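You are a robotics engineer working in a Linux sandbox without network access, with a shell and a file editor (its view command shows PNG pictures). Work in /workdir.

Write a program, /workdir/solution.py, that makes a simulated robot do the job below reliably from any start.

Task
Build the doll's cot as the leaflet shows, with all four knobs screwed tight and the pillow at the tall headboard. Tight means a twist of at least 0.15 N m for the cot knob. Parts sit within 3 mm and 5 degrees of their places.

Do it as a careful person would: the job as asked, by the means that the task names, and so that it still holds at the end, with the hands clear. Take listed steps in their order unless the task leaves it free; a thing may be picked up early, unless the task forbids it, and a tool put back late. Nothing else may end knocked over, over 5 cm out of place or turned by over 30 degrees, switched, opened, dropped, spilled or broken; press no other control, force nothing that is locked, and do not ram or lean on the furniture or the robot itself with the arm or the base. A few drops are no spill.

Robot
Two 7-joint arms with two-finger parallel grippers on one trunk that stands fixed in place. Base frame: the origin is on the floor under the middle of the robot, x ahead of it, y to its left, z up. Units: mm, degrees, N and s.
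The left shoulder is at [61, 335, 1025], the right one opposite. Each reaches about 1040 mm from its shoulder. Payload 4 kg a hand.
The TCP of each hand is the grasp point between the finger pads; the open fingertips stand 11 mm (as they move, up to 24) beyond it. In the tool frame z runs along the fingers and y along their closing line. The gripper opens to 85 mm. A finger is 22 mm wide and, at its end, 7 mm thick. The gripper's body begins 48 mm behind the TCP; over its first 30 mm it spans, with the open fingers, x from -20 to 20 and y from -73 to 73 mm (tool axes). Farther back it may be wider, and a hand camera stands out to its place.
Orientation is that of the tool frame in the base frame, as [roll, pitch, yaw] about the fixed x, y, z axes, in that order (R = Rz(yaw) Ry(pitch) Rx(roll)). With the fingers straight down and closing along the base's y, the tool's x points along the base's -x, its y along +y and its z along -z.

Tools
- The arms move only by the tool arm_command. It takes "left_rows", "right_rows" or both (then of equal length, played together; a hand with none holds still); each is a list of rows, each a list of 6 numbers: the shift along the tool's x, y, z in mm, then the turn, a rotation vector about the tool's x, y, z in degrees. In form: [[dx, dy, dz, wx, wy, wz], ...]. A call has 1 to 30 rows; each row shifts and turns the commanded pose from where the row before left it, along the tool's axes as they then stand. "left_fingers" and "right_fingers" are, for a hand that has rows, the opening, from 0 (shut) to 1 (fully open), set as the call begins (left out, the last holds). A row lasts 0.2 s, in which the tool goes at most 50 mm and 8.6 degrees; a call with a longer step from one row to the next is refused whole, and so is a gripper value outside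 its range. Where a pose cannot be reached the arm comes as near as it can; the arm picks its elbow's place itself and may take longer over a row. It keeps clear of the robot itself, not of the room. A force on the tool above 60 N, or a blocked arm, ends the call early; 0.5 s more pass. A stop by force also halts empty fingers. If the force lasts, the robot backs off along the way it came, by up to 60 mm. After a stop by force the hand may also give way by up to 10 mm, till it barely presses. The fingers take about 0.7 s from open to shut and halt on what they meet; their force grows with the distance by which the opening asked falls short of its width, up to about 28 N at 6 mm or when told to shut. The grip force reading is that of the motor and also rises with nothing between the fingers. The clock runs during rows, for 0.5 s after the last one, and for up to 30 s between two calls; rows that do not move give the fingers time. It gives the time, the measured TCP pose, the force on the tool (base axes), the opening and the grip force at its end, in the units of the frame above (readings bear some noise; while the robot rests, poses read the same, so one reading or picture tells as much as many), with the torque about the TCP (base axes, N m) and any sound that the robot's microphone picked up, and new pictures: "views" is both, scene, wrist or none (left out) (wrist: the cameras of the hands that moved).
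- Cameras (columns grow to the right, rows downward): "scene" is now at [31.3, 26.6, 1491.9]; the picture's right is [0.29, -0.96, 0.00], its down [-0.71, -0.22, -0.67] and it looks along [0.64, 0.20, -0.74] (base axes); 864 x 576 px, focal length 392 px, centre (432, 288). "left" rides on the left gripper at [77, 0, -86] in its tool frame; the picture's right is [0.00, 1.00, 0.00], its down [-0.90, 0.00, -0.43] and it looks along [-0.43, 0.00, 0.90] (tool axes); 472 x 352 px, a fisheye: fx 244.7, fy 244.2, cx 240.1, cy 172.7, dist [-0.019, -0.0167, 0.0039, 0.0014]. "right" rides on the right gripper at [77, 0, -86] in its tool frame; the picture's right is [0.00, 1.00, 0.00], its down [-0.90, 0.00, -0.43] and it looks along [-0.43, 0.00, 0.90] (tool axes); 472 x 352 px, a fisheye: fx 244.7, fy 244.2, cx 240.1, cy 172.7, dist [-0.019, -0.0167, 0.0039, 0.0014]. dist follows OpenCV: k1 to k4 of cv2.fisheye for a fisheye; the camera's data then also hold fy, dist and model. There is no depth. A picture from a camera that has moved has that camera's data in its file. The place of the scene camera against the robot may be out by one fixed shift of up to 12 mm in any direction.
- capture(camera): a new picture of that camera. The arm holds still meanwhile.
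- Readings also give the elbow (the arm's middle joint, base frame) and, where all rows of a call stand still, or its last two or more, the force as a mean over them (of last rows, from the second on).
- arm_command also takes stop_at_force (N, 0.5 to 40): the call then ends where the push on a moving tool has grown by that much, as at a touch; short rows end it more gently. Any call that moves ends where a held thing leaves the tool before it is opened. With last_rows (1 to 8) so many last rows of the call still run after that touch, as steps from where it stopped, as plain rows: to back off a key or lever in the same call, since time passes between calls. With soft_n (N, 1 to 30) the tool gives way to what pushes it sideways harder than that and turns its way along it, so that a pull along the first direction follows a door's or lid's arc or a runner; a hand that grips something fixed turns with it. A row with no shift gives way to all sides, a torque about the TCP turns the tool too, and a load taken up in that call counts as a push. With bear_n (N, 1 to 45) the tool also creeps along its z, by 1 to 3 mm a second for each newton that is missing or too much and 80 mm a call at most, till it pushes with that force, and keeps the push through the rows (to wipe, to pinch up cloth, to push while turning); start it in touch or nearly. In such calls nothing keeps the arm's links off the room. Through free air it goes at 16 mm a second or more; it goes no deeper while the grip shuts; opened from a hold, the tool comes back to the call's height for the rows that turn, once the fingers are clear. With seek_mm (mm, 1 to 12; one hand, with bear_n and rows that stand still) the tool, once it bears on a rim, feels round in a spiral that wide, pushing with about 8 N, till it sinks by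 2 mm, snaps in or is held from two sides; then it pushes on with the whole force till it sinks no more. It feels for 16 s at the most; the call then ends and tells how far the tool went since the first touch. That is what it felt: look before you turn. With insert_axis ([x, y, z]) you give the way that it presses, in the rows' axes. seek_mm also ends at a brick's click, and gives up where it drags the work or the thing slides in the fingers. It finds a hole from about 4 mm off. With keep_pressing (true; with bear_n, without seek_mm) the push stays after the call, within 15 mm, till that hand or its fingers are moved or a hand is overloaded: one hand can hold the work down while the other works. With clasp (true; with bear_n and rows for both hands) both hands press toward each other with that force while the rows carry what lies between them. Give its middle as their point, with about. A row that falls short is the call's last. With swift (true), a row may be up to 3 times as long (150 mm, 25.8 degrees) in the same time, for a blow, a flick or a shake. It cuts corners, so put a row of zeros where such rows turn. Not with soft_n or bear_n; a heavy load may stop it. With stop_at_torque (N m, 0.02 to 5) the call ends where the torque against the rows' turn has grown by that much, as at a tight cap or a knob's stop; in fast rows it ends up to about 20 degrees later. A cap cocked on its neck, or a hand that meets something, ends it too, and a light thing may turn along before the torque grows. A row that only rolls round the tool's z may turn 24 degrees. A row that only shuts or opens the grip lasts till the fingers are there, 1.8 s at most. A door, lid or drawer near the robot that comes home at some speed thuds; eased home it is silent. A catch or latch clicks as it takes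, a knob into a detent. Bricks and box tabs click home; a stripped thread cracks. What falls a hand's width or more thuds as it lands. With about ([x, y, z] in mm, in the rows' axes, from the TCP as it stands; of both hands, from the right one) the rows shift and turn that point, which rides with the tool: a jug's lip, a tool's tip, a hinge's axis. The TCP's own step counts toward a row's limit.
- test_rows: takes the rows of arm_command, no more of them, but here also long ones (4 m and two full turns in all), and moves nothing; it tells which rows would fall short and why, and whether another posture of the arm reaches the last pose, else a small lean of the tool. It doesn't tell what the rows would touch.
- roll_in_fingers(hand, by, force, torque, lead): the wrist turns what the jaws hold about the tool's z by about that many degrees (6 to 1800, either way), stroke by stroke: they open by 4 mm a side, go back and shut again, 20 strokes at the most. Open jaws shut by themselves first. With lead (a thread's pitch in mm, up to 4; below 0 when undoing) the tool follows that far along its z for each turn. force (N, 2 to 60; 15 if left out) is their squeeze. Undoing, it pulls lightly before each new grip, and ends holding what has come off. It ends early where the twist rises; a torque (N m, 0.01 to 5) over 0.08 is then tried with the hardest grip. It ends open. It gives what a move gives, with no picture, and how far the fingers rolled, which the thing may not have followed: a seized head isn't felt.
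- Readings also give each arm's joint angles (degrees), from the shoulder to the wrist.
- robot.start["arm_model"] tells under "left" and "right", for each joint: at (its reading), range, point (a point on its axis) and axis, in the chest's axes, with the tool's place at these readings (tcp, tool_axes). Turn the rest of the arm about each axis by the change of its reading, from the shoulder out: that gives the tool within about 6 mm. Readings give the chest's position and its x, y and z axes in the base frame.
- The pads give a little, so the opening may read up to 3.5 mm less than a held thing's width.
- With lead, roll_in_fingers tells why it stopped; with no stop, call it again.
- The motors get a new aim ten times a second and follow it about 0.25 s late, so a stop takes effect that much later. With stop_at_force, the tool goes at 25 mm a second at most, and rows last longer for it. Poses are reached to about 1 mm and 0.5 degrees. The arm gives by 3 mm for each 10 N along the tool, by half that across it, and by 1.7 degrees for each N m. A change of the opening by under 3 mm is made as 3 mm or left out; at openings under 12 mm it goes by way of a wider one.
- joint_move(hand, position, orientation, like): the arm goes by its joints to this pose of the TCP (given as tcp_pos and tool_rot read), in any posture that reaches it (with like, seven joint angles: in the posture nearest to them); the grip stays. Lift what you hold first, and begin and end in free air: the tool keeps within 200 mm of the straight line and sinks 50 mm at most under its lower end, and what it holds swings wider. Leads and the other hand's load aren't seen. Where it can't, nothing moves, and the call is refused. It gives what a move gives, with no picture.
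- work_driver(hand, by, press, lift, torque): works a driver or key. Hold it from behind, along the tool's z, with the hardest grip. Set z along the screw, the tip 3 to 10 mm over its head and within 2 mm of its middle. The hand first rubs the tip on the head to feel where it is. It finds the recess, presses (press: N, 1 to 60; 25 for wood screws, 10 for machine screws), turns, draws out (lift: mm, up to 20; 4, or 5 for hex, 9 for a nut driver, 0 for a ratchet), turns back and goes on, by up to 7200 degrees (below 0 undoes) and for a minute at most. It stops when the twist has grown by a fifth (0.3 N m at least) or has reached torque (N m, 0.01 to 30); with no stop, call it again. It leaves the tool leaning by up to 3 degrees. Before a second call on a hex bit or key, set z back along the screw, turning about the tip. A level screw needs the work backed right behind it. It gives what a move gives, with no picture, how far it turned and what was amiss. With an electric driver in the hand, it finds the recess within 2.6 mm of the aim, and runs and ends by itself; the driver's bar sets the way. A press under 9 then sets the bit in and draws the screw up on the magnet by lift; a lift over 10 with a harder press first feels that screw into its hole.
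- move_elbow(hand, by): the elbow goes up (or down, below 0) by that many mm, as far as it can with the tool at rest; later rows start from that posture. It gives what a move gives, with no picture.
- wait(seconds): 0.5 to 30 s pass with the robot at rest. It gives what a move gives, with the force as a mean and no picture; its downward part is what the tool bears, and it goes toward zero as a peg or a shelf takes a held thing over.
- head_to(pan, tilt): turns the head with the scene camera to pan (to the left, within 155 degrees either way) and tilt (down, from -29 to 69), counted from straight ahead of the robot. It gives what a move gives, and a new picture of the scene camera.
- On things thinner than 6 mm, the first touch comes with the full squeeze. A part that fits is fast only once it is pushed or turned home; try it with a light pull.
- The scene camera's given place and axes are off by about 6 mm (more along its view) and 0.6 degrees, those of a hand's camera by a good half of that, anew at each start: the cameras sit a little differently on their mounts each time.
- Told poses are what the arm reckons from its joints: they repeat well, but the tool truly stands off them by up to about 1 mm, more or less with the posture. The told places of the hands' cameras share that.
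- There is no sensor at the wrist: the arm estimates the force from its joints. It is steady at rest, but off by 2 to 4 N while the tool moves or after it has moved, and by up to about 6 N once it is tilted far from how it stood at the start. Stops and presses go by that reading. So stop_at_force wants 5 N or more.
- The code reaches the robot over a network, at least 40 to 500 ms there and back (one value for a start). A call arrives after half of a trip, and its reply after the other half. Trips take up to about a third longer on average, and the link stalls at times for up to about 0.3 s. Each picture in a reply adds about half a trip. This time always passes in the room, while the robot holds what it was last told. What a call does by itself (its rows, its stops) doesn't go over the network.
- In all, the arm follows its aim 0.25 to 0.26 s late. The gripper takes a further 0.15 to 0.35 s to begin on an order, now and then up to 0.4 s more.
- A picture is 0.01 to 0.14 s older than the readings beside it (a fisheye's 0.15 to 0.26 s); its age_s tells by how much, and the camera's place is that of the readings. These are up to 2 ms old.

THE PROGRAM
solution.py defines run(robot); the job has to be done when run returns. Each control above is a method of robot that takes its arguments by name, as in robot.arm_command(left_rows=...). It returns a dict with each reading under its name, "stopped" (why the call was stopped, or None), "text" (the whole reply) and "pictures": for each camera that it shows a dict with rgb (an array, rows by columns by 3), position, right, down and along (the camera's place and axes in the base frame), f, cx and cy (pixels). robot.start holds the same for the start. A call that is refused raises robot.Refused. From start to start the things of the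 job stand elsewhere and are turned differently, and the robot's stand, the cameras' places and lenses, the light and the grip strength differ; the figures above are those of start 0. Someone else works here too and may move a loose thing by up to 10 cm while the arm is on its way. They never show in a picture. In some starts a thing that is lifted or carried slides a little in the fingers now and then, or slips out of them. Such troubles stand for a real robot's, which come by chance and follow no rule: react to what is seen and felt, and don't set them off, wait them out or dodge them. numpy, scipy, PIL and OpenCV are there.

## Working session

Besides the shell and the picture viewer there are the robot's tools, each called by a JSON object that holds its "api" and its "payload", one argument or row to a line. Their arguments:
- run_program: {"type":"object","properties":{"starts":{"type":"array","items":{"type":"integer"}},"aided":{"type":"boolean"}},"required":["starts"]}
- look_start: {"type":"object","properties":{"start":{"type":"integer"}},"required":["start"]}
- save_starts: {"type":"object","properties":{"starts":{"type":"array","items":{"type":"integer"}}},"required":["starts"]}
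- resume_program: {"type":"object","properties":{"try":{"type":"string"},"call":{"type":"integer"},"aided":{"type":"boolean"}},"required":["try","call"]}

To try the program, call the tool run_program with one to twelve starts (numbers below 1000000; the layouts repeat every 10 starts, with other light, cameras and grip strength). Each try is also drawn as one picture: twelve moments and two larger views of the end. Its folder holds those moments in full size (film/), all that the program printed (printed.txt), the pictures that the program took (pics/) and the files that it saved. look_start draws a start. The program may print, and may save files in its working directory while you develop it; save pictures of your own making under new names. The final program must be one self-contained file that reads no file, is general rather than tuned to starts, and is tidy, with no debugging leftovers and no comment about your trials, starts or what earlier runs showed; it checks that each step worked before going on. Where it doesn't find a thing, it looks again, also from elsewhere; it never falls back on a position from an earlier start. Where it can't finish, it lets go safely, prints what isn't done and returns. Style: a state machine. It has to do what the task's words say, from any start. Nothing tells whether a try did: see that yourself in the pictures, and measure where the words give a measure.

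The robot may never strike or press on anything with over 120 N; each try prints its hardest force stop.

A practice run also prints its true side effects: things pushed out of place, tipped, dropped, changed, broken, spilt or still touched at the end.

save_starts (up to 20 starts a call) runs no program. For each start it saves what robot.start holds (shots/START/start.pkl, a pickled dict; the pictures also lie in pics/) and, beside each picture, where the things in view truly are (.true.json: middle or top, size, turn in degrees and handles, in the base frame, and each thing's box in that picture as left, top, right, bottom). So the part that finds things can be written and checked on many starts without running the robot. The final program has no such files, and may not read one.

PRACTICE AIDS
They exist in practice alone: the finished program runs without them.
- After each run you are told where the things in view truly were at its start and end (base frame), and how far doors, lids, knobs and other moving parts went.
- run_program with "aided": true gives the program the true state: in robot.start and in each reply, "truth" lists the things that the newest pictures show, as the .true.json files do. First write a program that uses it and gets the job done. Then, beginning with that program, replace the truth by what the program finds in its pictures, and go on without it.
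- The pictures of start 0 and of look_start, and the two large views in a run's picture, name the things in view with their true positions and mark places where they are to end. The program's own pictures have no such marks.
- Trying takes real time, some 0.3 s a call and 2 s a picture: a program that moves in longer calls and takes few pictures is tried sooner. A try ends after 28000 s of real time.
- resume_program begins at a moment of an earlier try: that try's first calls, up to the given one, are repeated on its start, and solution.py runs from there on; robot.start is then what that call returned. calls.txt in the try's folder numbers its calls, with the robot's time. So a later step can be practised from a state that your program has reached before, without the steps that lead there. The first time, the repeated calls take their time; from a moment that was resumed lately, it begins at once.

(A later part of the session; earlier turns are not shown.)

```bash
cd /workdir; cat src/30_arm.py src/40_job.py
```

```text
# ---------------------------------------------------------------- moving

STILL = [[0.0] * 6]
MOUNT = aimed((77, 0, -86), (-0.43, 0, 0.9028), (0, 1, 0))   # the hand's camera, in the tool's frame
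SIGHT = np.array([-sin(10), 0.0, cos(10)])   # the middle of what the fingers leave free of its picture
TIP = 23.5                              # shut fingertips, beyond the TCP
UPPER_ARM, FOREARM, HAND = 420.8, 314.4, 309.3
MIRROR = np.diag([1.0, -1.0, 1.0, 1.0])


class Link:
    """The robot, with its newest readings."""

    def __init__(self, robot):
        self.robot, self.readings = robot, robot.start

    def call(self, name, **arguments):
        try:
            reply = getattr(self.robot, name)(**arguments)
        except self.robot.Refused as why:
            raise Trouble(f"{name} was refused: {why}")
        if "t" in reply:
            self.readings = reply
        return reply


class Arm:
    def __init__(self, link, side):
        self.link, self.side = link, side
        self.sign = 1 if side == "left" else -1
        self.shoulder = np.array([60.0, 330.0 * self.sign, 1025.0])
        self.mount = MOUNT
        self.load = self.held = None   # the part in the fingers, and its pose in the tool's frame
        self.width = 0.0               # the opening that it was gripped with

    def read(self, name):
        return self.link.readings[f"{self.side}_{name}"]

    @property
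    def pose(self):
        return frame(self.read("tcp_pos"), Rotation.from_euler("xyz", self.read("tool_rot"), degrees=True).as_matrix())

    @property
    def opening(self):
        return self.read("opening")

    def stretch(self, T):
        return norm(place(T, [0, 0, -HAND]) - self.shoulder)

    def joints(self, T):
        """The joint angles for this pose with the elbow up."""
        wrist = place(T, [0, 0, -HAND]) - self.shoulder
        if self.sign < 0:
            T, wrist = MIRROR @ T @ MIRROR, wrist * [1, -1, 1]
        way, span = unit(wrist), np.clip(norm(wrist), 240, 734)
        near = (UPPER_ARM ** 2 - FOREARM ** 2 + span ** 2) / (2 * span)
        upper = way * near + unit(UP - way * way[2]) * np.sqrt(UPPER_ARM ** 2 - near ** 2)
        fore = unit(way * span - upper)
        hinge, bend = unit(np.cross(UP, way)), np.cross(fore, T[:3, 2])
        return [-heading(way), angle(UP, upper), 0.0, angle(upper, fore),
                heading([bend @ hinge, bend @ np.cross(fore, hinge)]), angle(fore, T[:3, 2]),
                heading([-bend @ T[:3, 1], -bend @ T[:3, 0]])]

    def reaches(self, T, span=695):
        joints = self.joints(T)
        return self.stretch(T) < span and 12 < joints[5] < 108 and abs(joints[6]) < 165

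    def rows(self, rows, fingers=None, **options):
        """Plays the rows; gives why they were stopped, if they were."""
        if fingers is not None:
            options[f"{self.side}_fingers"] = float(np.clip(fingers / 85, 0, 1))
        for i in range(0, len(rows), 30):
            options[f"{self.side}_rows"] = np.array(rows[i:i + 30], float).tolist()
            stopped = self.link.call("arm_command", **options)["stopped"]
            if stopped:
                return stopped

    def path(self, A, B, step=48.0):
        """Rows along the straight line from A to B; the hand rolls the way that its last joint allows."""
        swing = unit(np.cross(A[:3, 2], B[:3, 2])) * angle(A[:3, 2], B[:3, 2])
        roll = untwist(inv(turn(*swing) @ A) @ B)[5]

        def poses(n):
            return [frame(at(A) + k * (at(B) - at(A)), (turn(*swing * k) @ A @ turn(z=roll * k))[:3, :3])
                    for k in np.linspace(0, 1, n + 1)]

        if abs(roll) > 30:
            last = np.unwrap([self.read("joint angles")[6]] + [self.joints(T)[6] for T in poses(12)], period=360)[-1]
            if abs(last) > 185:
                roll -= 360 * np.sign(last) * self.sign
        line = poses(int(max(norm(at(B) - at(A)) / step, np.hypot(norm(swing), roll) / 8.4)) + 1)
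        return [untwist(inv(a) @ b) for a, b in zip(line, line[1:])]

    def move(self, *poses, fingers=None, step=48.0, rest=0):
        """Through free air, by way of these poses."""
        rows, last = [], self.pose
        for T in poses:
            rows += self.path(last, T, step) + STILL
            last = T
        stopped = self.rows(rows[:-1] + STILL * rest, fingers)
        if stopped:
            raise Trouble(f"the {self.side} hand was stopped: {stopped}")
        if norm(at(self.pose) - at(last)) > 20:
            raise Trouble(f"the {self.side} hand did not get there")

    def settle(self, T, within=0.4):
        """Comes to T as exactly as the joints' friction lets it."""
        for _ in range(5):
            miss = untwist(inv(self.pose) @ T)
            if norm(miss[:3]) < within and norm(miss[3:]) < 0.7 * within:
                break
            self.move(T if norm(miss[:3]) > 2 else self.pose @ twist(0.65 * miss), rest=1)

    def slide(self, way, step=48.0, **options):
        """Shifts the commanded pose by way, given in the base frame."""
        n = int(norm(np.asarray(way, float)) / step) + 1
        return self.rows([np.r_[np.asarray(way) @ self.pose[:3, :3] / n, 0, 0, 0]] * n, **options)

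    def feel(self, way, force=8, step=4.0):
        """Goes that way till it touches; tells whether it did."""
        goal = at(self.pose) + way
        if self.slide(way, step, stop_at_force=force):
            return True
        short = (goal - at(self.pose)) @ unit(way)
        if short > 2.5:
            self.slide(-short * unit(way))
        return short > 2.5

    def shake(self, sink):
        """Takes the load round in shrinking circles as it sinks, which leads it onto its pegs or off them."""
        k = np.linspace(0, 1, 31)
        r = np.interp(k, (0, 0.04, 0.3, 0.97, 1), (0, 4.5, 4.5, 1.8, 0))
        self.rows(np.diff([r * cos(1440 * k), r * sin(1440 * k), sink * np.minimum(1, 4 * k), 0 * k, 0 * k, 0.13 * r * sin(2000 * k)]).T)

    def roll(self, by, fingers=None, push=0.0, step=20.0):
        """Rolls about the fingers' axis, once they have come to their opening."""
        n = int(np.ceil(abs(by) / step))
        stopped = self.rows(STILL * (0 if fingers is None else 4) + [[0, 0, push / n, 0, 0, by / n]] * n, fingers)
        if stopped:
            raise Trouble(f"the {self.side} hand was stopped: {stopped}")

    def grip(self, width):
        self.rows(STILL, width)

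    def hold(self, part, held):
        self.load, self.held, self.width = part, held, self.opening

    def let_go(self, width):
        self.load = self.held = None
        self.grip(width)

    def carried(self, T):
        return self.load.placed(T @ self.held) if self.load else []

    def holds(self, width, slack=2.5):
        return abs(self.opening - width) < slack and self.read("grasp_force") > 10

    def swing(self, T):
        """By the joints to T, with the elbow up again."""
        self.link.call("joint_move", hand=self.side, position=at(T).tolist(), like=[float(j) for j in self.joints(T)],
                       orientation=Rotation.from_matrix(T[:3, :3]).as_euler("xyz", degrees=True).tolist())

    def viewpoint(self, target, distance, yaw=0.0, least=0):
        """The most upright pose in reach from which the camera sees the target from that distance."""
        out = unit((np.asarray(target, float) - self.shoulder) * [1, 1, 0])
        for lean in range(least, 65, 5):
            T = aimed((0, 0, 0), out * sin(lean) - UP * cos(lean), (cos(yaw), sin(yaw), 0))
            T[:3, 3] = target - place(T, at(MOUNT) + distance * SIGHT)
            if self.stretch(T) < 680:
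                break
        return T

    def view(self):
        reply = self.link.call("arm_command", views="wrist", **{f"{self.side}_rows": STILL})
        return View(reply["pictures"][self.side], self.pose @ self.mount)


def room(T, opening, points):
    """How far the hand at T stays from these points; below 0, how deep they lie in it."""
    tip = TIP - 13 * (opening / 85) ** 2.5
    boxes = np.array([[-11, 11, opening / 2 + 11, tip - 38, tip], [-20, 20, opening / 2 + 30, tip - 55, tip - 30],
                      [-20, 20, 73, -90, tip - 55], [0, 110, 50, -140, -65]])
    x, y, z = place(inv(T), points).T[:, :, None]
    blocks = [np.maximum(boxes[:, 0] - x, x - boxes[:, 1]), np.abs(y) - boxes[:, 2], np.maximum(boxes[:, 3] - z, z - boxes[:, 4])]
    wrist = [np.hypot(x, y) - 56, z + 81, -300 - z]
    outside = np.concatenate([blocks, wrist], axis=2)
    return (np.linalg.norm(np.maximum(outside, 0), axis=0) + np.minimum(outside.max(0), 0)).min(initial=99.0)


# ---------------------------------------------------------------- finding and handling things

BENCH_LOW, BENCH_HIGH = (490, -230), (940, 680)   # where the kit is looked for
OVERVIEWS = ((730, 390, 520, 0), (730, 10, 520, 0),   # points of the table, and from how far and what side it is seen
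             (720, 130, 400, -35), (680, -80, 400, 35), (720, 290, 400, 35), (720, 540, 400, -35))
WIDTHS = {RAIL: 16.0, KNOB: 24.0, PILLOW: 44.0, FOOTBOARD: 16.0, HEADBOARD: 16.0}   # where they are gripped
CLEAR = 172.0   # nothing of the kit stands higher than this over the table
SPARE = 18.0   # the fingers open by this much more


class Bench:
    """The two arms and what is known of the things on the table."""

    def __init__(self, robot):
        self.link = Link(robot)
        self.left, self.right = Arm(self.link, "left"), Arm(self.link, "right")
        self.table = 740.0
        self.loose = {RAIL: [], KNOB: [], PILLOW: [], FOOTBOARD: [], HEADBOARD: []}
        self.rack = self.cot = None
        self.racked = list(RACK_HOLES)
        self.blocked = []   # poses that a hand could not get to
        self.boards, self.spindles, self.rails, self.knobs = [], [], [], []

    def other(self, arm):
        return self.right if arm is self.left else self.left

    def level(self, part):
        return self.table + part.height

    # ------------------------------------------------------------ getting about

    def home(self, arm):
        T = down((440, 470 if arm is self.left else -330, 1080))
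        if norm(at(arm.pose) - at(T)) > 10:
            if arm.pose[2, 3] < self.table + 240:
                arm.move(self.raised(arm, shift(z=self.table + 250 - arm.pose[2, 3]) @ arm.pose))
            arm.swing(T)

    def raised(self, arm, T):
        """T lifted till the fingers and their load are over all that stands on the table, and drawn into reach."""
        low = min([T[2, 3] - TIP] + [solid.edges[:, 0, 2].min() for solid in arm.carried(T)])
        T = shift(z=max(0.0, self.table + CLEAR - low)) @ T
        while arm.stretch(T) > 715:
            T = shift(*3 * unit((arm.shoulder - at(T)) * [1, 1, 0])) @ T
        return T

    def travel(self, arm, T, fingers=None):
        """To T, over the top of all that stands on the table."""
        here = arm.pose
        if apart(here, T) < 12 and norm(untwist(inv(here) @ T)[3:]) < 10:
            arm.move(T, fingers=fingers)
        elif fingers is None or abs(fingers - arm.opening) < 3:
            arm.move(self.raised(arm, here), self.raised(arm, T), T)
        else:
            arm.move(self.raised(arm, here))
            arm.move(self.raised(arm, T), T, fingers=fingers)

    def built(self):
        """The cot as far as it is built."""
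        solids, taken = list(BASE.solids), list(self.spindles)
        holes = [(x, y, RAIL_TOP) for y in self.rails for x in SPINDLE_X]
        for board in self.boards:
            solids += board.placed(board.seat)
            taken += [(board.end * POST_X, y) for y in (-ROW_Y, ROW_Y)]
        for x, y in self.spindles:
            solids += SPINDLE.placed(shift(x, y))
        for y in self.rails:
            solids += RAIL.placed(shift(0, y, RAIL_TOP - RAIL.height))
        for x, y in self.knobs:
            solids += KNOB.placed(shift(x, y, RAIL_TOP + BALL_UP))
        cot = Part("cot", "white", solids, PLATE_TOP, holes + [hole for hole in BASE.holes if tuple(hole[:2]) not in taken])
        cot.plan = BASE.plan
        return cot

    def scene(self, but=None):
        """The solids of all that is known to be on the table or in a hand, but for the thing at that pose or in that hand."""
        things = [(part, T) for part, poses in self.loose.items() for T in poses]
        things += [(arm.load, arm.pose @ arm.held) for arm in (self.left, self.right) if arm.load and arm is not but]
        if self.rack is not None:
            things += [(RACK, self.rack)] + [(SPINDLE, self.rack @ shift(*hole)) for hole in self.racked]
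        if self.cot is not None:
            things.append((self.built(), self.cot))
        return [solid for part, T in things if T is not but for solid in part.placed(T)]

    # ------------------------------------------------------------ looking

    def spot(self, views, part, low=BENCH_LOW, high=BENCH_HIGH, count=1):
        """Up to count poses of this kind of part, the surest first."""
        found = []
        for view in views:
            for score, T in view.search(part, low, high, self.level(part), count + 1):
                if score > 0.45:
                    T, support = fit([view], part, T)
                    if support > 0.45:
                        found.append((score * min(support, 1), T))
        poses = []
        for _, T in sorted(found, key=lambda f: -f[0]):
            if all(np.abs(place(inv(P), at(T))[:2] / np.abs(part.plan[0]).max(0)).max() > 1.4 for P in poses):
                poses.append(T)
        return poses[:count]

    def look(self, arm, target, distance, yaw=0.0, lean=0, fingers=None):
        self.travel(arm, arm.viewpoint(np.r_[target[:2], self.table], distance, yaw, lean), fingers=fingers)
        return arm.view()

    def seek(self, views, part, count):
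        """Poses of so many parts of this kind in the views, to which it adds others till they are found."""
        while len(views) < 2 or len(poses := self.spot(views, part, count=count)) < count:
            if len(views) == len(OVERVIEWS):
                raise Trouble(f"a {part.name} is not found")
            x, y, distance, yaw = OVERVIEWS[len(views)]
            arm = self.left if y > 200 else self.right
            self.home(self.other(arm))
            views.append(self.look(arm, (x, y), distance, yaw, 25, 85))
        return poses

    def find(self, arm, part, near):
        """Looks for the part round where it was last seen, from one side after another."""
        known = self.scene(but=near)
        for yaw, reach in ((0, 130), (-70, 130), (70, 200), (0, 350)):
            view = self.look(arm, at(near), 280 + reach, yaw)
            for T in self.spot([view], part, at(near)[:2] - reach, at(near)[:2] + reach, 4):
                if first_hit(known, view.eye, at(T)[None])[0] > 1:
                    return like(T, near, part.period)
        raise Trouble(f"the {part.name} is not found")

    def find_cot(self, arm):
        cot, around = self.built(), self.scene(but=self.cot)
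        for yaw in (0, -70, 70):
            view = self.look(arm, at(self.cot), 420, yaw)
            rough = view.search(MATTRESS, at(self.cot)[:2] - 140, at(self.cot)[:2] + 140, self.level(MATTRESS))[0][1]
            guesses = [like(rough, self.cot, 180) @ shift(x, y, -MATTRESS_TOP) for x in (-24, -12, 0, 12, 24) for y in (-9, 0, 9)]
            T, support = max((fit([view], cot, T, around=around) for T in guesses + [self.cot]), key=lambda f: f[1])
            if support > 0.55:
                self.cot = T
                return
        raise Trouble("the cot is not found")

    def check_cot(self, arm, view):
        """Measures the cot anew; tells whether it still stood where it was thought to."""
        T, support = fit([view], self.built(), self.cot, around=self.scene(but=self.cot))
        if support < 0.5 or apart(T, self.cot) > 9:
            self.find_cot(arm)
            return False
        moved, self.cot = untwist(inv(self.cot) @ T), T
        return norm(moved[:2]) < 4 and abs(moved[5]) < 1.5

    def hover(self, arm, goal, fingers=None):
        """Brings the hand to a pose given in the cot's frame, and measures the cot from there."""
        for _ in range(4):
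            self.travel(arm, self.cot @ goal, fingers)
            view = arm.view()
            if self.check_cot(arm, view):
                return view
        raise Trouble("the cot does not stay where it was seen")

    def in_hand(self, arm, view, free, **options):
        """Measures anew how the load sits in the hand; tells whether it was seen."""
        pose, support = fit([view], arm.load, arm.pose @ arm.held, free, self.scene(but=arm), **options)
        self.note(arm.load.name, 'in hand', untwist(inv(arm.pose @ arm.held) @ pose), round(support, 2))
        if support > 0.4:
            arm.held = inv(arm.pose) @ pose
        return support > 0.4

    def free_spot(self, view, part, wish):
        """The pose nearest to wish where the part would lie on bare table, with room for the fingers round it."""
        half = int((norm(part.plan[0]).max() + 26) / CELL) + 2
        gap = cv2.distanceTransform(1 - drawn(part, yaw_of(wish), half), cv2.DIST_L2, 3) * CELL
        low = at(wish)[:2] - 150 - half * CELL
        bare = view.plan(view.masks["table"] & view.masks["clear"], low, at(wish)[:2] + 150 + half * CELL, self.table)
        for margin in (26, 18):
            spots = low + CELL * (half + np.argwhere(cv2.matchTemplate(1 - bare, np.float32(gap <= margin), cv2.TM_CCORR) < 4))
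            for x, y in spots[np.argsort(norm(spots - at(wish)[:2]))][::5]:
                if self.left.stretch(down((x, y, self.table + 30))) < 690:
                    return flat(x, y, self.level(part), yaw_of(wish))
        raise Trouble(f"there is no free place for the {part.name}")

    # ------------------------------------------------------------ taking and putting down

    def best_grasp(self, arm, part, pose, grasps, least=-2.0):
        """Of (cost, tool pose in the part's frame), the one in reach that suits best and has at least that much room."""
        points, best = np.vstack([solid.edges[:, 0] for solid in self.scene(but=pose)]), None
        points = points[norm(points - at(pose)) < 250]
        for cost, G in grasps:
            T = pose @ G
            if arm.reaches(T, 705) and arm.reaches(T @ shift(z=-60), 715):
                gap = min(12, *(room(T @ shift(z=-back), WIDTHS[part] + SPARE, points) for back in (0, 28, 55)))
                cost += -6 * gap + 0.3 * max(0, arm.stretch(T) - 670) + abs(arm.joints(T)[6]) / 30
                cost += 60 * sum(norm(untwist(inv(B) @ T)) < 35 for B in self.blocked)
                if gap >= least and (best is None or cost < best[0]):
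                    best = cost, G

    def take(self, arm, part, index, grasps):
        """Takes a loose part off the table, after a last look from close by."""
        poses, width, opening = self.loose[part], WIDTHS[part], WIDTHS[part] + SPARE
        self.home(self.other(arm))
        for _ in range(4):
            G = self.best_grasp(arm, part, poses[index], grasps)
            if G is None:
                raise Trouble(f"the {part.name} is out of the {arm.side} hand's reach")
            self.travel(arm, poses[index] @ G @ shift(z=-55), fingers=opening)
            T, support = fit([arm.view()], part, poses[index], around=self.scene(but=poses[index]))
            if support < 0.55 or apart(T, poses[index]) > 9:
                poses[index] = self.find(arm, part, poses[index])
                continue
            poses[index] = T
            break
        else:
            raise Trouble(f"the {part.name} does not stay where it was seen")
        goal = T @ G
        arm.move(goal @ shift(z=-28))
        arm.settle(goal @ shift(z=-28), 0.6)
        if arm.feel(at(goal) - at(arm.pose), 9) and norm(at(goal) - at(arm.pose)) > 2.5:
            self.blocked.append(goal)
            arm.move(goal @ shift(z=-55))
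            raise Trouble(f"the fingers met something over the {part.name}")
        arm.settle(goal, 0.7)
        arm.grip(0)
        if not arm.holds(width, 3 + width / 10):
            arm.grip(opening)
            arm.move(goal @ shift(z=-55))
            raise Trouble(f"the {part.name} is not between the fingers")
        poses.pop(index)
        arm.hold(part, inv(arm.pose) @ T)
        arm.held[1, 3] = inv(G)[1, 3]
        self.lift(arm)

    def lift(self, arm):
        """Lifts what has just been gripped, and sets it back if the grip does not hold."""
        start, force = arm.pose, arm.read("grasp_force")
        arm.move(shift(z=28) @ start, step=15)
        if not arm.holds(arm.width) or arm.read("grasp_force") < 0.85 * force:
            arm.feel(at(start) - at(arm.pose), 6)
            self.lose(arm)
            raise Trouble("the grip does not hold")

    def lose(self, arm):
        """Opens the fingers, and notes what they held as loose where it was last."""
        part, T = arm.load, arm.pose @ arm.held
        self.note('LOST', part.name, at(T))
        arm.let_go(arm.width + 14)
        if part is SPINDLE:
            self.racked += [hole for hole in RACK_HOLES if norm(place(self.rack, hole) - at(T)) < 12]
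        else:
            self.loose[part].insert(0, flat(*at(T)[:2], self.level(part), yaw_of(T)))

    def put_down(self, arm, pose):
        part, goal = arm.load, pose @ inv(arm.held)
        self.travel(arm, shift(z=12) @ goal)
        arm.feel(at(goal) - at(arm.pose) - 0.5 * UP, 7, 2.0)
        arm.let_go(arm.opening + 16)
        arm.move(goal @ shift(z=-50))
        self.loose[part].append(pose)
```

```bash
cd /workdir; sed -n 1,280p src/50_states.py
```

```text
# ---------------------------------------------------------------- the job

LEAN = 18.0   # the hand that sets a board leans by this in the board's plane, for reach
SEARCH = ((0, 0), (0, 0), (1.5, 0), (-1.5, 0), (0, 1.5), (0, -1.5))   # where a part that will not go in is tried
HOPS = [(0, 0)] + [(2 * cos(a), 2 * sin(a)) for a in range(0, 1620, 135)]   # and the same for a rail
HEEL = 58.0   # from the hand's middle to that of the pillow that it pushes
STROKE = 60.0   # the fingers turn a knob by this much at a time, which keeps them off the headboard
WATCH = shift(10, -10, 60 + TIP) @ turn(y=12) @ down((0, 0, 0), -90)   # from where the left hand sees the headboard's feet


def crown_grasp(board, depth):
    """The hand astride the board's crown, in the board's frame."""
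    s = board.end
    return aimed((-3 * s, board.top - depth, 0), (s * sin(LEAN), -cos(LEAN), 0), (s, 0, 0))


def leg_grasps():
    """The fingers on either side of a lying board's leg, just short of the panel and of the table."""
    grasps = []
    for lean in range(-5, 50, 5):
        corner = 10.2 + max(0.0, 22 * sin(lean) - 10.5) * cos(lean) / max(sin(lean), 0.1)
        way = np.array([0, sin(lean), -cos(lean)])
        for x in (-ROW_Y, ROW_Y):
            tip = np.array([x, corner - 11 * cos(lean), -6.5 + 11 * abs(sin(lean))])
            grasps.append((abs(lean - 23) + 15 * (lean < 5), aimed(tip - TIP * way, way, (0, 1, 0))))
    return grasps


def top_grasps(tip, yaws, leans=(0,)):
    """The hand from above with its fingertips at that height in the part's frame."""
    return [(abs(lean), flat(0, 0, tip + 11 * abs(sin(lean)), yaw) @ turn(y=-lean) @ down((0, 0, TIP)))
            for yaw in yaws for lean in leans]


RAIL_GRASPS = [(cost + abs(x) / 3, shift(x) @ G) for cost, G in top_grasps(-5, (0, 180), (0, 20, -20)) for x in (0, -45, 45)]
GRASPS = {RAIL: RAIL_GRASPS, KNOB: top_grasps(-10, range(0, 360, 15), (0, 15, -15, -28)),
          PILLOW: top_grasps(-7, (0, 180), (0, 15, -15)), FOOTBOARD: leg_grasps(), HEADBOARD: leg_grasps()}


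class Job(Bench):
    """The state machine. Each state is a method; it names the next one, or leaves that to choose."""

    def __init__(self, robot):
        super().__init__(robot)
        self.state = "survey"
        self.troubles = Counter()
        self.unpressed = None   # a board that stands in its holes and is still to be pressed home
        self.stud = None        # where a knob stands that is still to be screwed down
        self.parking = None     # where the load is to be put down, if it is only carried to another place
        self.misses = 0         # how often the load has not gone into its place
        self.laid = False

    def step(self):
        self.state = getattr(self, self.state)() or "choose"

    def run(self):
        while self.state != "end":
            try:
                self.step()
            except Trouble as trouble:
                self.note('TROUBLE', self.state, trouble)
                stage = tuple(self.undone())
                self.troubles[stage] += 1
                self.state = "recover" if self.troubles[stage] < 8 else "give_up"

    def undone(self):
        counts = (("boards", 2 - len(self.boards)), ("spindles", 8 - len(self.spindles)), ("rails", 2 - len(self.rails)),
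                  ("knobs", 4 - len(self.knobs)), ("pillow", 1 - self.laid))
        return [f"{name} ({count})" for name, count in counts if count]

    def choose(self):
        """The next thing to do, in the leaflet's order."""
        load = self.left.load or self.right.load
        if self.rack is None:
            return "survey"
        if self.unpressed:
            return "press_board"
        if load and self.parking is not None:
            return "park"
        if not self.boards and not load and (self.in_the_way(RAIL, 50) or self.in_the_way(KNOB, 25)):
            return "clear_way"
        if self.boards and not self.rails and not load and self.off_site():
            return "bring_near"
        if len(self.boards) < 2:
            return "show_board" if self.taker.load else "hand_over" if load else "fetch_board"
        if len(self.spindles) < 8:
            return "set_spindle" if load else "fetch_spindle"
        if len(self.rails) < 2:
            return "set_rail" if load else "fetch_rail"
        if len(self.knobs) < 4:
            return "screw" if self.stud else "set_knob" if load else "fetch_knob"
        if not self.laid:
            return "lay_pillow" if load else "nudge" if self.in_cot(self.loose[PILLOW][0]) else "fetch_pillow"
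        return "finish"

    def recover(self):
        """Notes what has left the fingers, gets the hands clear and measures the cot anew."""
        for arm in (self.left, self.right):
            arm.rows(STILL * 4)
            if arm.load and not arm.holds(arm.width, 3):
                self.lose(arm)
            if not arm.load:
                arm.grip(min(arm.opening + 14, 85))
                if arm.pose[2, 3] < self.table + 240:
                    arm.move(arm.pose @ shift(z=-50))
        for arm in (self.left, self.right):
            if not arm.load:
                self.home(arm)
        if not self.left.load and not self.right.load:
            self.parking = None
            if self.rack is not None:
                self.find_cot(self.left)

    def give_up(self):
        """Sets down what is held as far from the other things as it can, and gets the hands clear."""
        for arm in (self.right, self.left):
            with suppress(Trouble):
                if arm.load:
                    points = np.vstack([solid.edges[:, 0] for solid in self.scene(but=arm)])
                    spots = along((590, -60, self.table), (590, 640 if arm is self.left else 100, self.table), 20)
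                    spot = max(spots, key=lambda p: norm((points - p)[:, :2]).min())
                    way = spot - place(arm.pose, at(arm.held))
                    self.travel(arm, self.raised(arm, shift(*way) @ arm.pose))
                    arm.feel(-220 * UP, 7)
            with suppress(Trouble):
                arm.let_go(arm.opening + 20)
                arm.move(arm.pose @ shift(z=-50))
            with suppress(Trouble):
                self.home(arm)
        return "end"

    def finish(self):
        for arm in (self.left, self.right):
            self.home(arm)
        return "end"

    # ------------------------------------------------------------ before the first step

    def survey(self):
        self.cot = self.seek([], BASE, 1)[0]
        heights = self.calibrate(self.right, ((300, 0, 0), (300, 60, 0), (300, -50, 0)))
        heights += self.calibrate(self.left, ((300, 0, 10), (270, 80, 0), (270, -80, 0)))
        self.table = np.median(heights) - PLATE_TOP
        self.cot = flat(*at(self.cot)[:2], self.level(BASE), 135 + wrap(yaw_of(self.cot) - 135, 180))
        views = []
        for part, count in ((RAIL, 2), (KNOB, 4), (PILLOW, 1), (FOOTBOARD, 1), (HEADBOARD, 1)):
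            self.loose[part] = self.seek(views, part, count)
        self.rack = self.seek(views, RACK, 1)[0]
        self.note(self.table, {p.name: [(*at(T)[:2].round().tolist(), round(yaw_of(T))) for T in v] for p, v in self.loose.items()}, at(self.rack), at(self.cot), yaw_of(self.cot))

    def calibrate(self, arm, stands):
        """Finds how the camera truly sits: its place by the open pads, its tilt by the level base."""
        self.home(self.other(arm))
        shots = [(self.look(arm, at(self.cot), *stand, fingers=85), arm.pose) for stand in stands]
        for _ in range(3):
            for view, _ in shots:
                view.pose = arm.mount
            pads, support = fit([view for view, _ in shots], PADS, np.eye(4), (0, 1, 2, 5))
            mount, bases = inv(pads) @ arm.mount, []
            for view, tool in shots:
                view.pose = tool @ mount
                T, share = fit([view], BASE, self.cot, range(6), reaches=(12, 6, 3, 2, 2))
                if share > 0.7 and angle(T[:3, 2], UP) < 2.5:
                    bases.append((T, np.degrees(np.cross(T[:3, 2], UP)) @ view.pose[:3, :3]))
            if support < 0.5 or len(bases) < 2:
                raise Trouble(f"the {arm.side} camera could not be set")
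            arm.mount = mount @ turn(*np.mean([tilt for _, tilt in bases], axis=0))
        self.note(arm.side, untwist(inv(MOUNT) @ arm.mount), [T[2, 3].round(1) for T, _ in bases])
        self.cot = flat(*at(bases[-1][0]), yaw_of(bases[-1][0]))
        return [T[2, 3] for T, _ in bases]

    def site(self):
        """Where the cot is built: the left hand reaches all of it upright, and the rack is clear of it."""
        return flat(615, min(265.0, self.rack[1, 3] - 240), self.level(BASE), 90)

    def drag_path(self):
        """Poses of the base on its way to the site: toward the robot first, so that it has room to turn."""
        site, swing = self.site(), wrap(90 - yaw_of(self.cot))
        middle = at(site) + [np.clip(self.cot[0, 3] - site[0, 3], 0, abs(swing)), 0, 0]
        return ([flat(*p, yaw_of(self.cot)) for p in along(at(self.cot), middle, 8)]
                + [flat(*middle, a[0]) for a in along([yaw_of(self.cot)], [yaw_of(self.cot) + swing], 2.5)]
                + [flat(*p, 90) for p in along(middle, at(site), 8)] + [site])

    def in_the_way(self, part, margin):
        shape = np.c_[part.plan[0], np.zeros(len(part.plan[0]))] if part is not RAIL else part.holes
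        path = self.drag_path()
        return [i for i, T in enumerate(self.loose[part])
                if min(norm(np.maximum(np.abs(place(inv(B) @ T, shape)[:, :2]) - [134, 78], 0)).min() for B in path) < margin]

    def off_site(self):
        miss = untwist(inv(self.site()) @ self.cot)
        slack = 1 if len(self.boards) < 2 else 3
        return norm(miss[:2]) > 14 * slack or abs(miss[5]) > 5 * slack

    def clear_way(self):
        """Picks up what lies where the cot is to be built."""
        part, blocking = next((part, blocking) for part, margin in ((RAIL, 50), (KNOB, 25))
                              for blocking in [self.in_the_way(part, margin)] if blocking)
        self.ferry(part, blocking[0])

    def ferry(self, part, index):
        """Picks up a part that is to lie elsewhere, with a hand that reaches both places."""
        arm = self.right if part is not RAIL and self.best_grasp(self.right, part, self.loose[part][index], GRASPS[part]) is not None else self.left
        wish = flat(self.rack[0, 3] - 70, self.rack[1, 3] + 235, 0, 90) if part is RAIL else flat(560, 10, 0)
        self.home(self.other(arm))
        self.parking = self.free_spot(self.look(arm, at(wish) + [30, 0, 0], 380, 0, 15, 85), part, wish)
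        self.take(arm, part, index, GRASPS[part])

    def park(self):
        arm = self.left if self.left.load else self.right
        options = [self.parking @ turn(z=a) for a in np.arange(0, 360, max(arm.load.period, 15))]
        self.put_down(arm, min(options, key=lambda T: abs(arm.joints(T @ inv(arm.held))[6]) / 3 + arm.stretch(T @ inv(arm.held))))
        self.parking = None

    # ------------------------------------------------------------ step 2: the boards

    @property
    def board(self):
        return HEADBOARD if self.boards else FOOTBOARD

    @property
    def taker(self):
        return self.right if self.boards else self.left

    def station(self, rise):
        """Where a board changes hands: face up, with its crown toward the taker and raised by so much."""
        s = self.taker.sign
        return aimed((640, -10 - 50 * s, self.table + 130), (0, -s * sin(rise), cos(rise)), (s, 0, 0))

    def fetch_board(self):
        self.take(self.other(self.taker), self.board, 0, GRASPS[self.board])

    def hand_over(self):
        """The hand that has lifted the board by a leg gives it to the other, which takes it by the crown."""
        board, taker, giver = self.board, self.taker, self.other(self.taker)
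        self.travel(giver, self.station(53 - angle(giver.held[:3, 2], -UP) / 2) @ inv(giver.held))
        if not self.in_hand(giver, giver.view(), (1, 2, 3), reaches=(14, 8, 5, 3, 2, 2), cue="light"):
            raise Trouble(f"the {board.name} is not seen in the hand")
        pose, G = giver.pose @ giver.held, crown_grasp(board, 22)
        taker.move(pose @ G @ shift(z=-130), pose @ G @ shift(z=-55), fingers=40)
        taker.settle(pose @ G @ shift(z=-55), 0.8)
        if taker.feel(at(pose @ G) - at(taker.pose), 9):
            raise Trouble(f"the {taker.side} hand met the {board.name}")
        taker.grip(0)
        if not taker.holds(8):
            raise Trouble(f"the {taker.side} hand has not got the {board.name}")
        taker.hold(board, inv(G))
        giver.let_go(36)
        giver.move(giver.pose @ shift(z=-60))

    def show_board(self):
        """The free hand's camera measures how the board sits in the other hand."""
        taker, viewer, s = self.taker, self.other(self.taker), self.taker.sign
        if apart(taker.pose @ taker.held, self.station(40)) > 60:
            self.travel(taker, self.station(40) @ inv(taker.held))
        stand = aimed((0, 0, 0), (0, s * cos(68), -sin(68)), (0, s, 0))
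        viewer.move(shift(*place(taker.pose @ taker.held, [0, 45, 0]) - 220 * stand[:3, 2]) @ stand @ turn(y=6) @ shift(*-at(MOUNT)))
        if not self.in_hand(taker, viewer.view(), (0, 1, 5), reaches=(12, 8, 5, 3, 2, 2)):
            raise Trouble(f"the {self.board.name} is not seen in the hand")
        self.home(viewer)
        taker.move(shift(z=70) @ taker.pose)
        return "set_board"

    def plug(self, arm, seat, rest, clear, slack, free, watcher=None):
        """Sets the load into its seat on the cot.

        It first stands the load at rest beside the seat, which tells how far it reaches from the fingers now, and
        looks at it there. Then it comes down from clear over the seat, and has to get within slack of it.
        """
        name = arm.load.name
        self.hover(arm, shift(z=20) @ rest @ inv(arm.held))
        goal = self.cot @ rest @ inv(arm.held)
        arm.settle(shift(z=18) @ goal, 1.0)
        if not arm.feel(-35 * UP, 7, 2.0):
            raise Trouble(f"the {name} is not in the hand")
        self.note(name, 'slid', round(arm.pose[2, 3] - goal[2, 3], 1))
        arm.held = inv(arm.pose) @ shift(z=goal[2, 3] - arm.pose[2, 3]) @ arm.pose @ arm.held
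        view = self.hover(watcher, WATCH, fingers=0) if watcher else arm.view()
```

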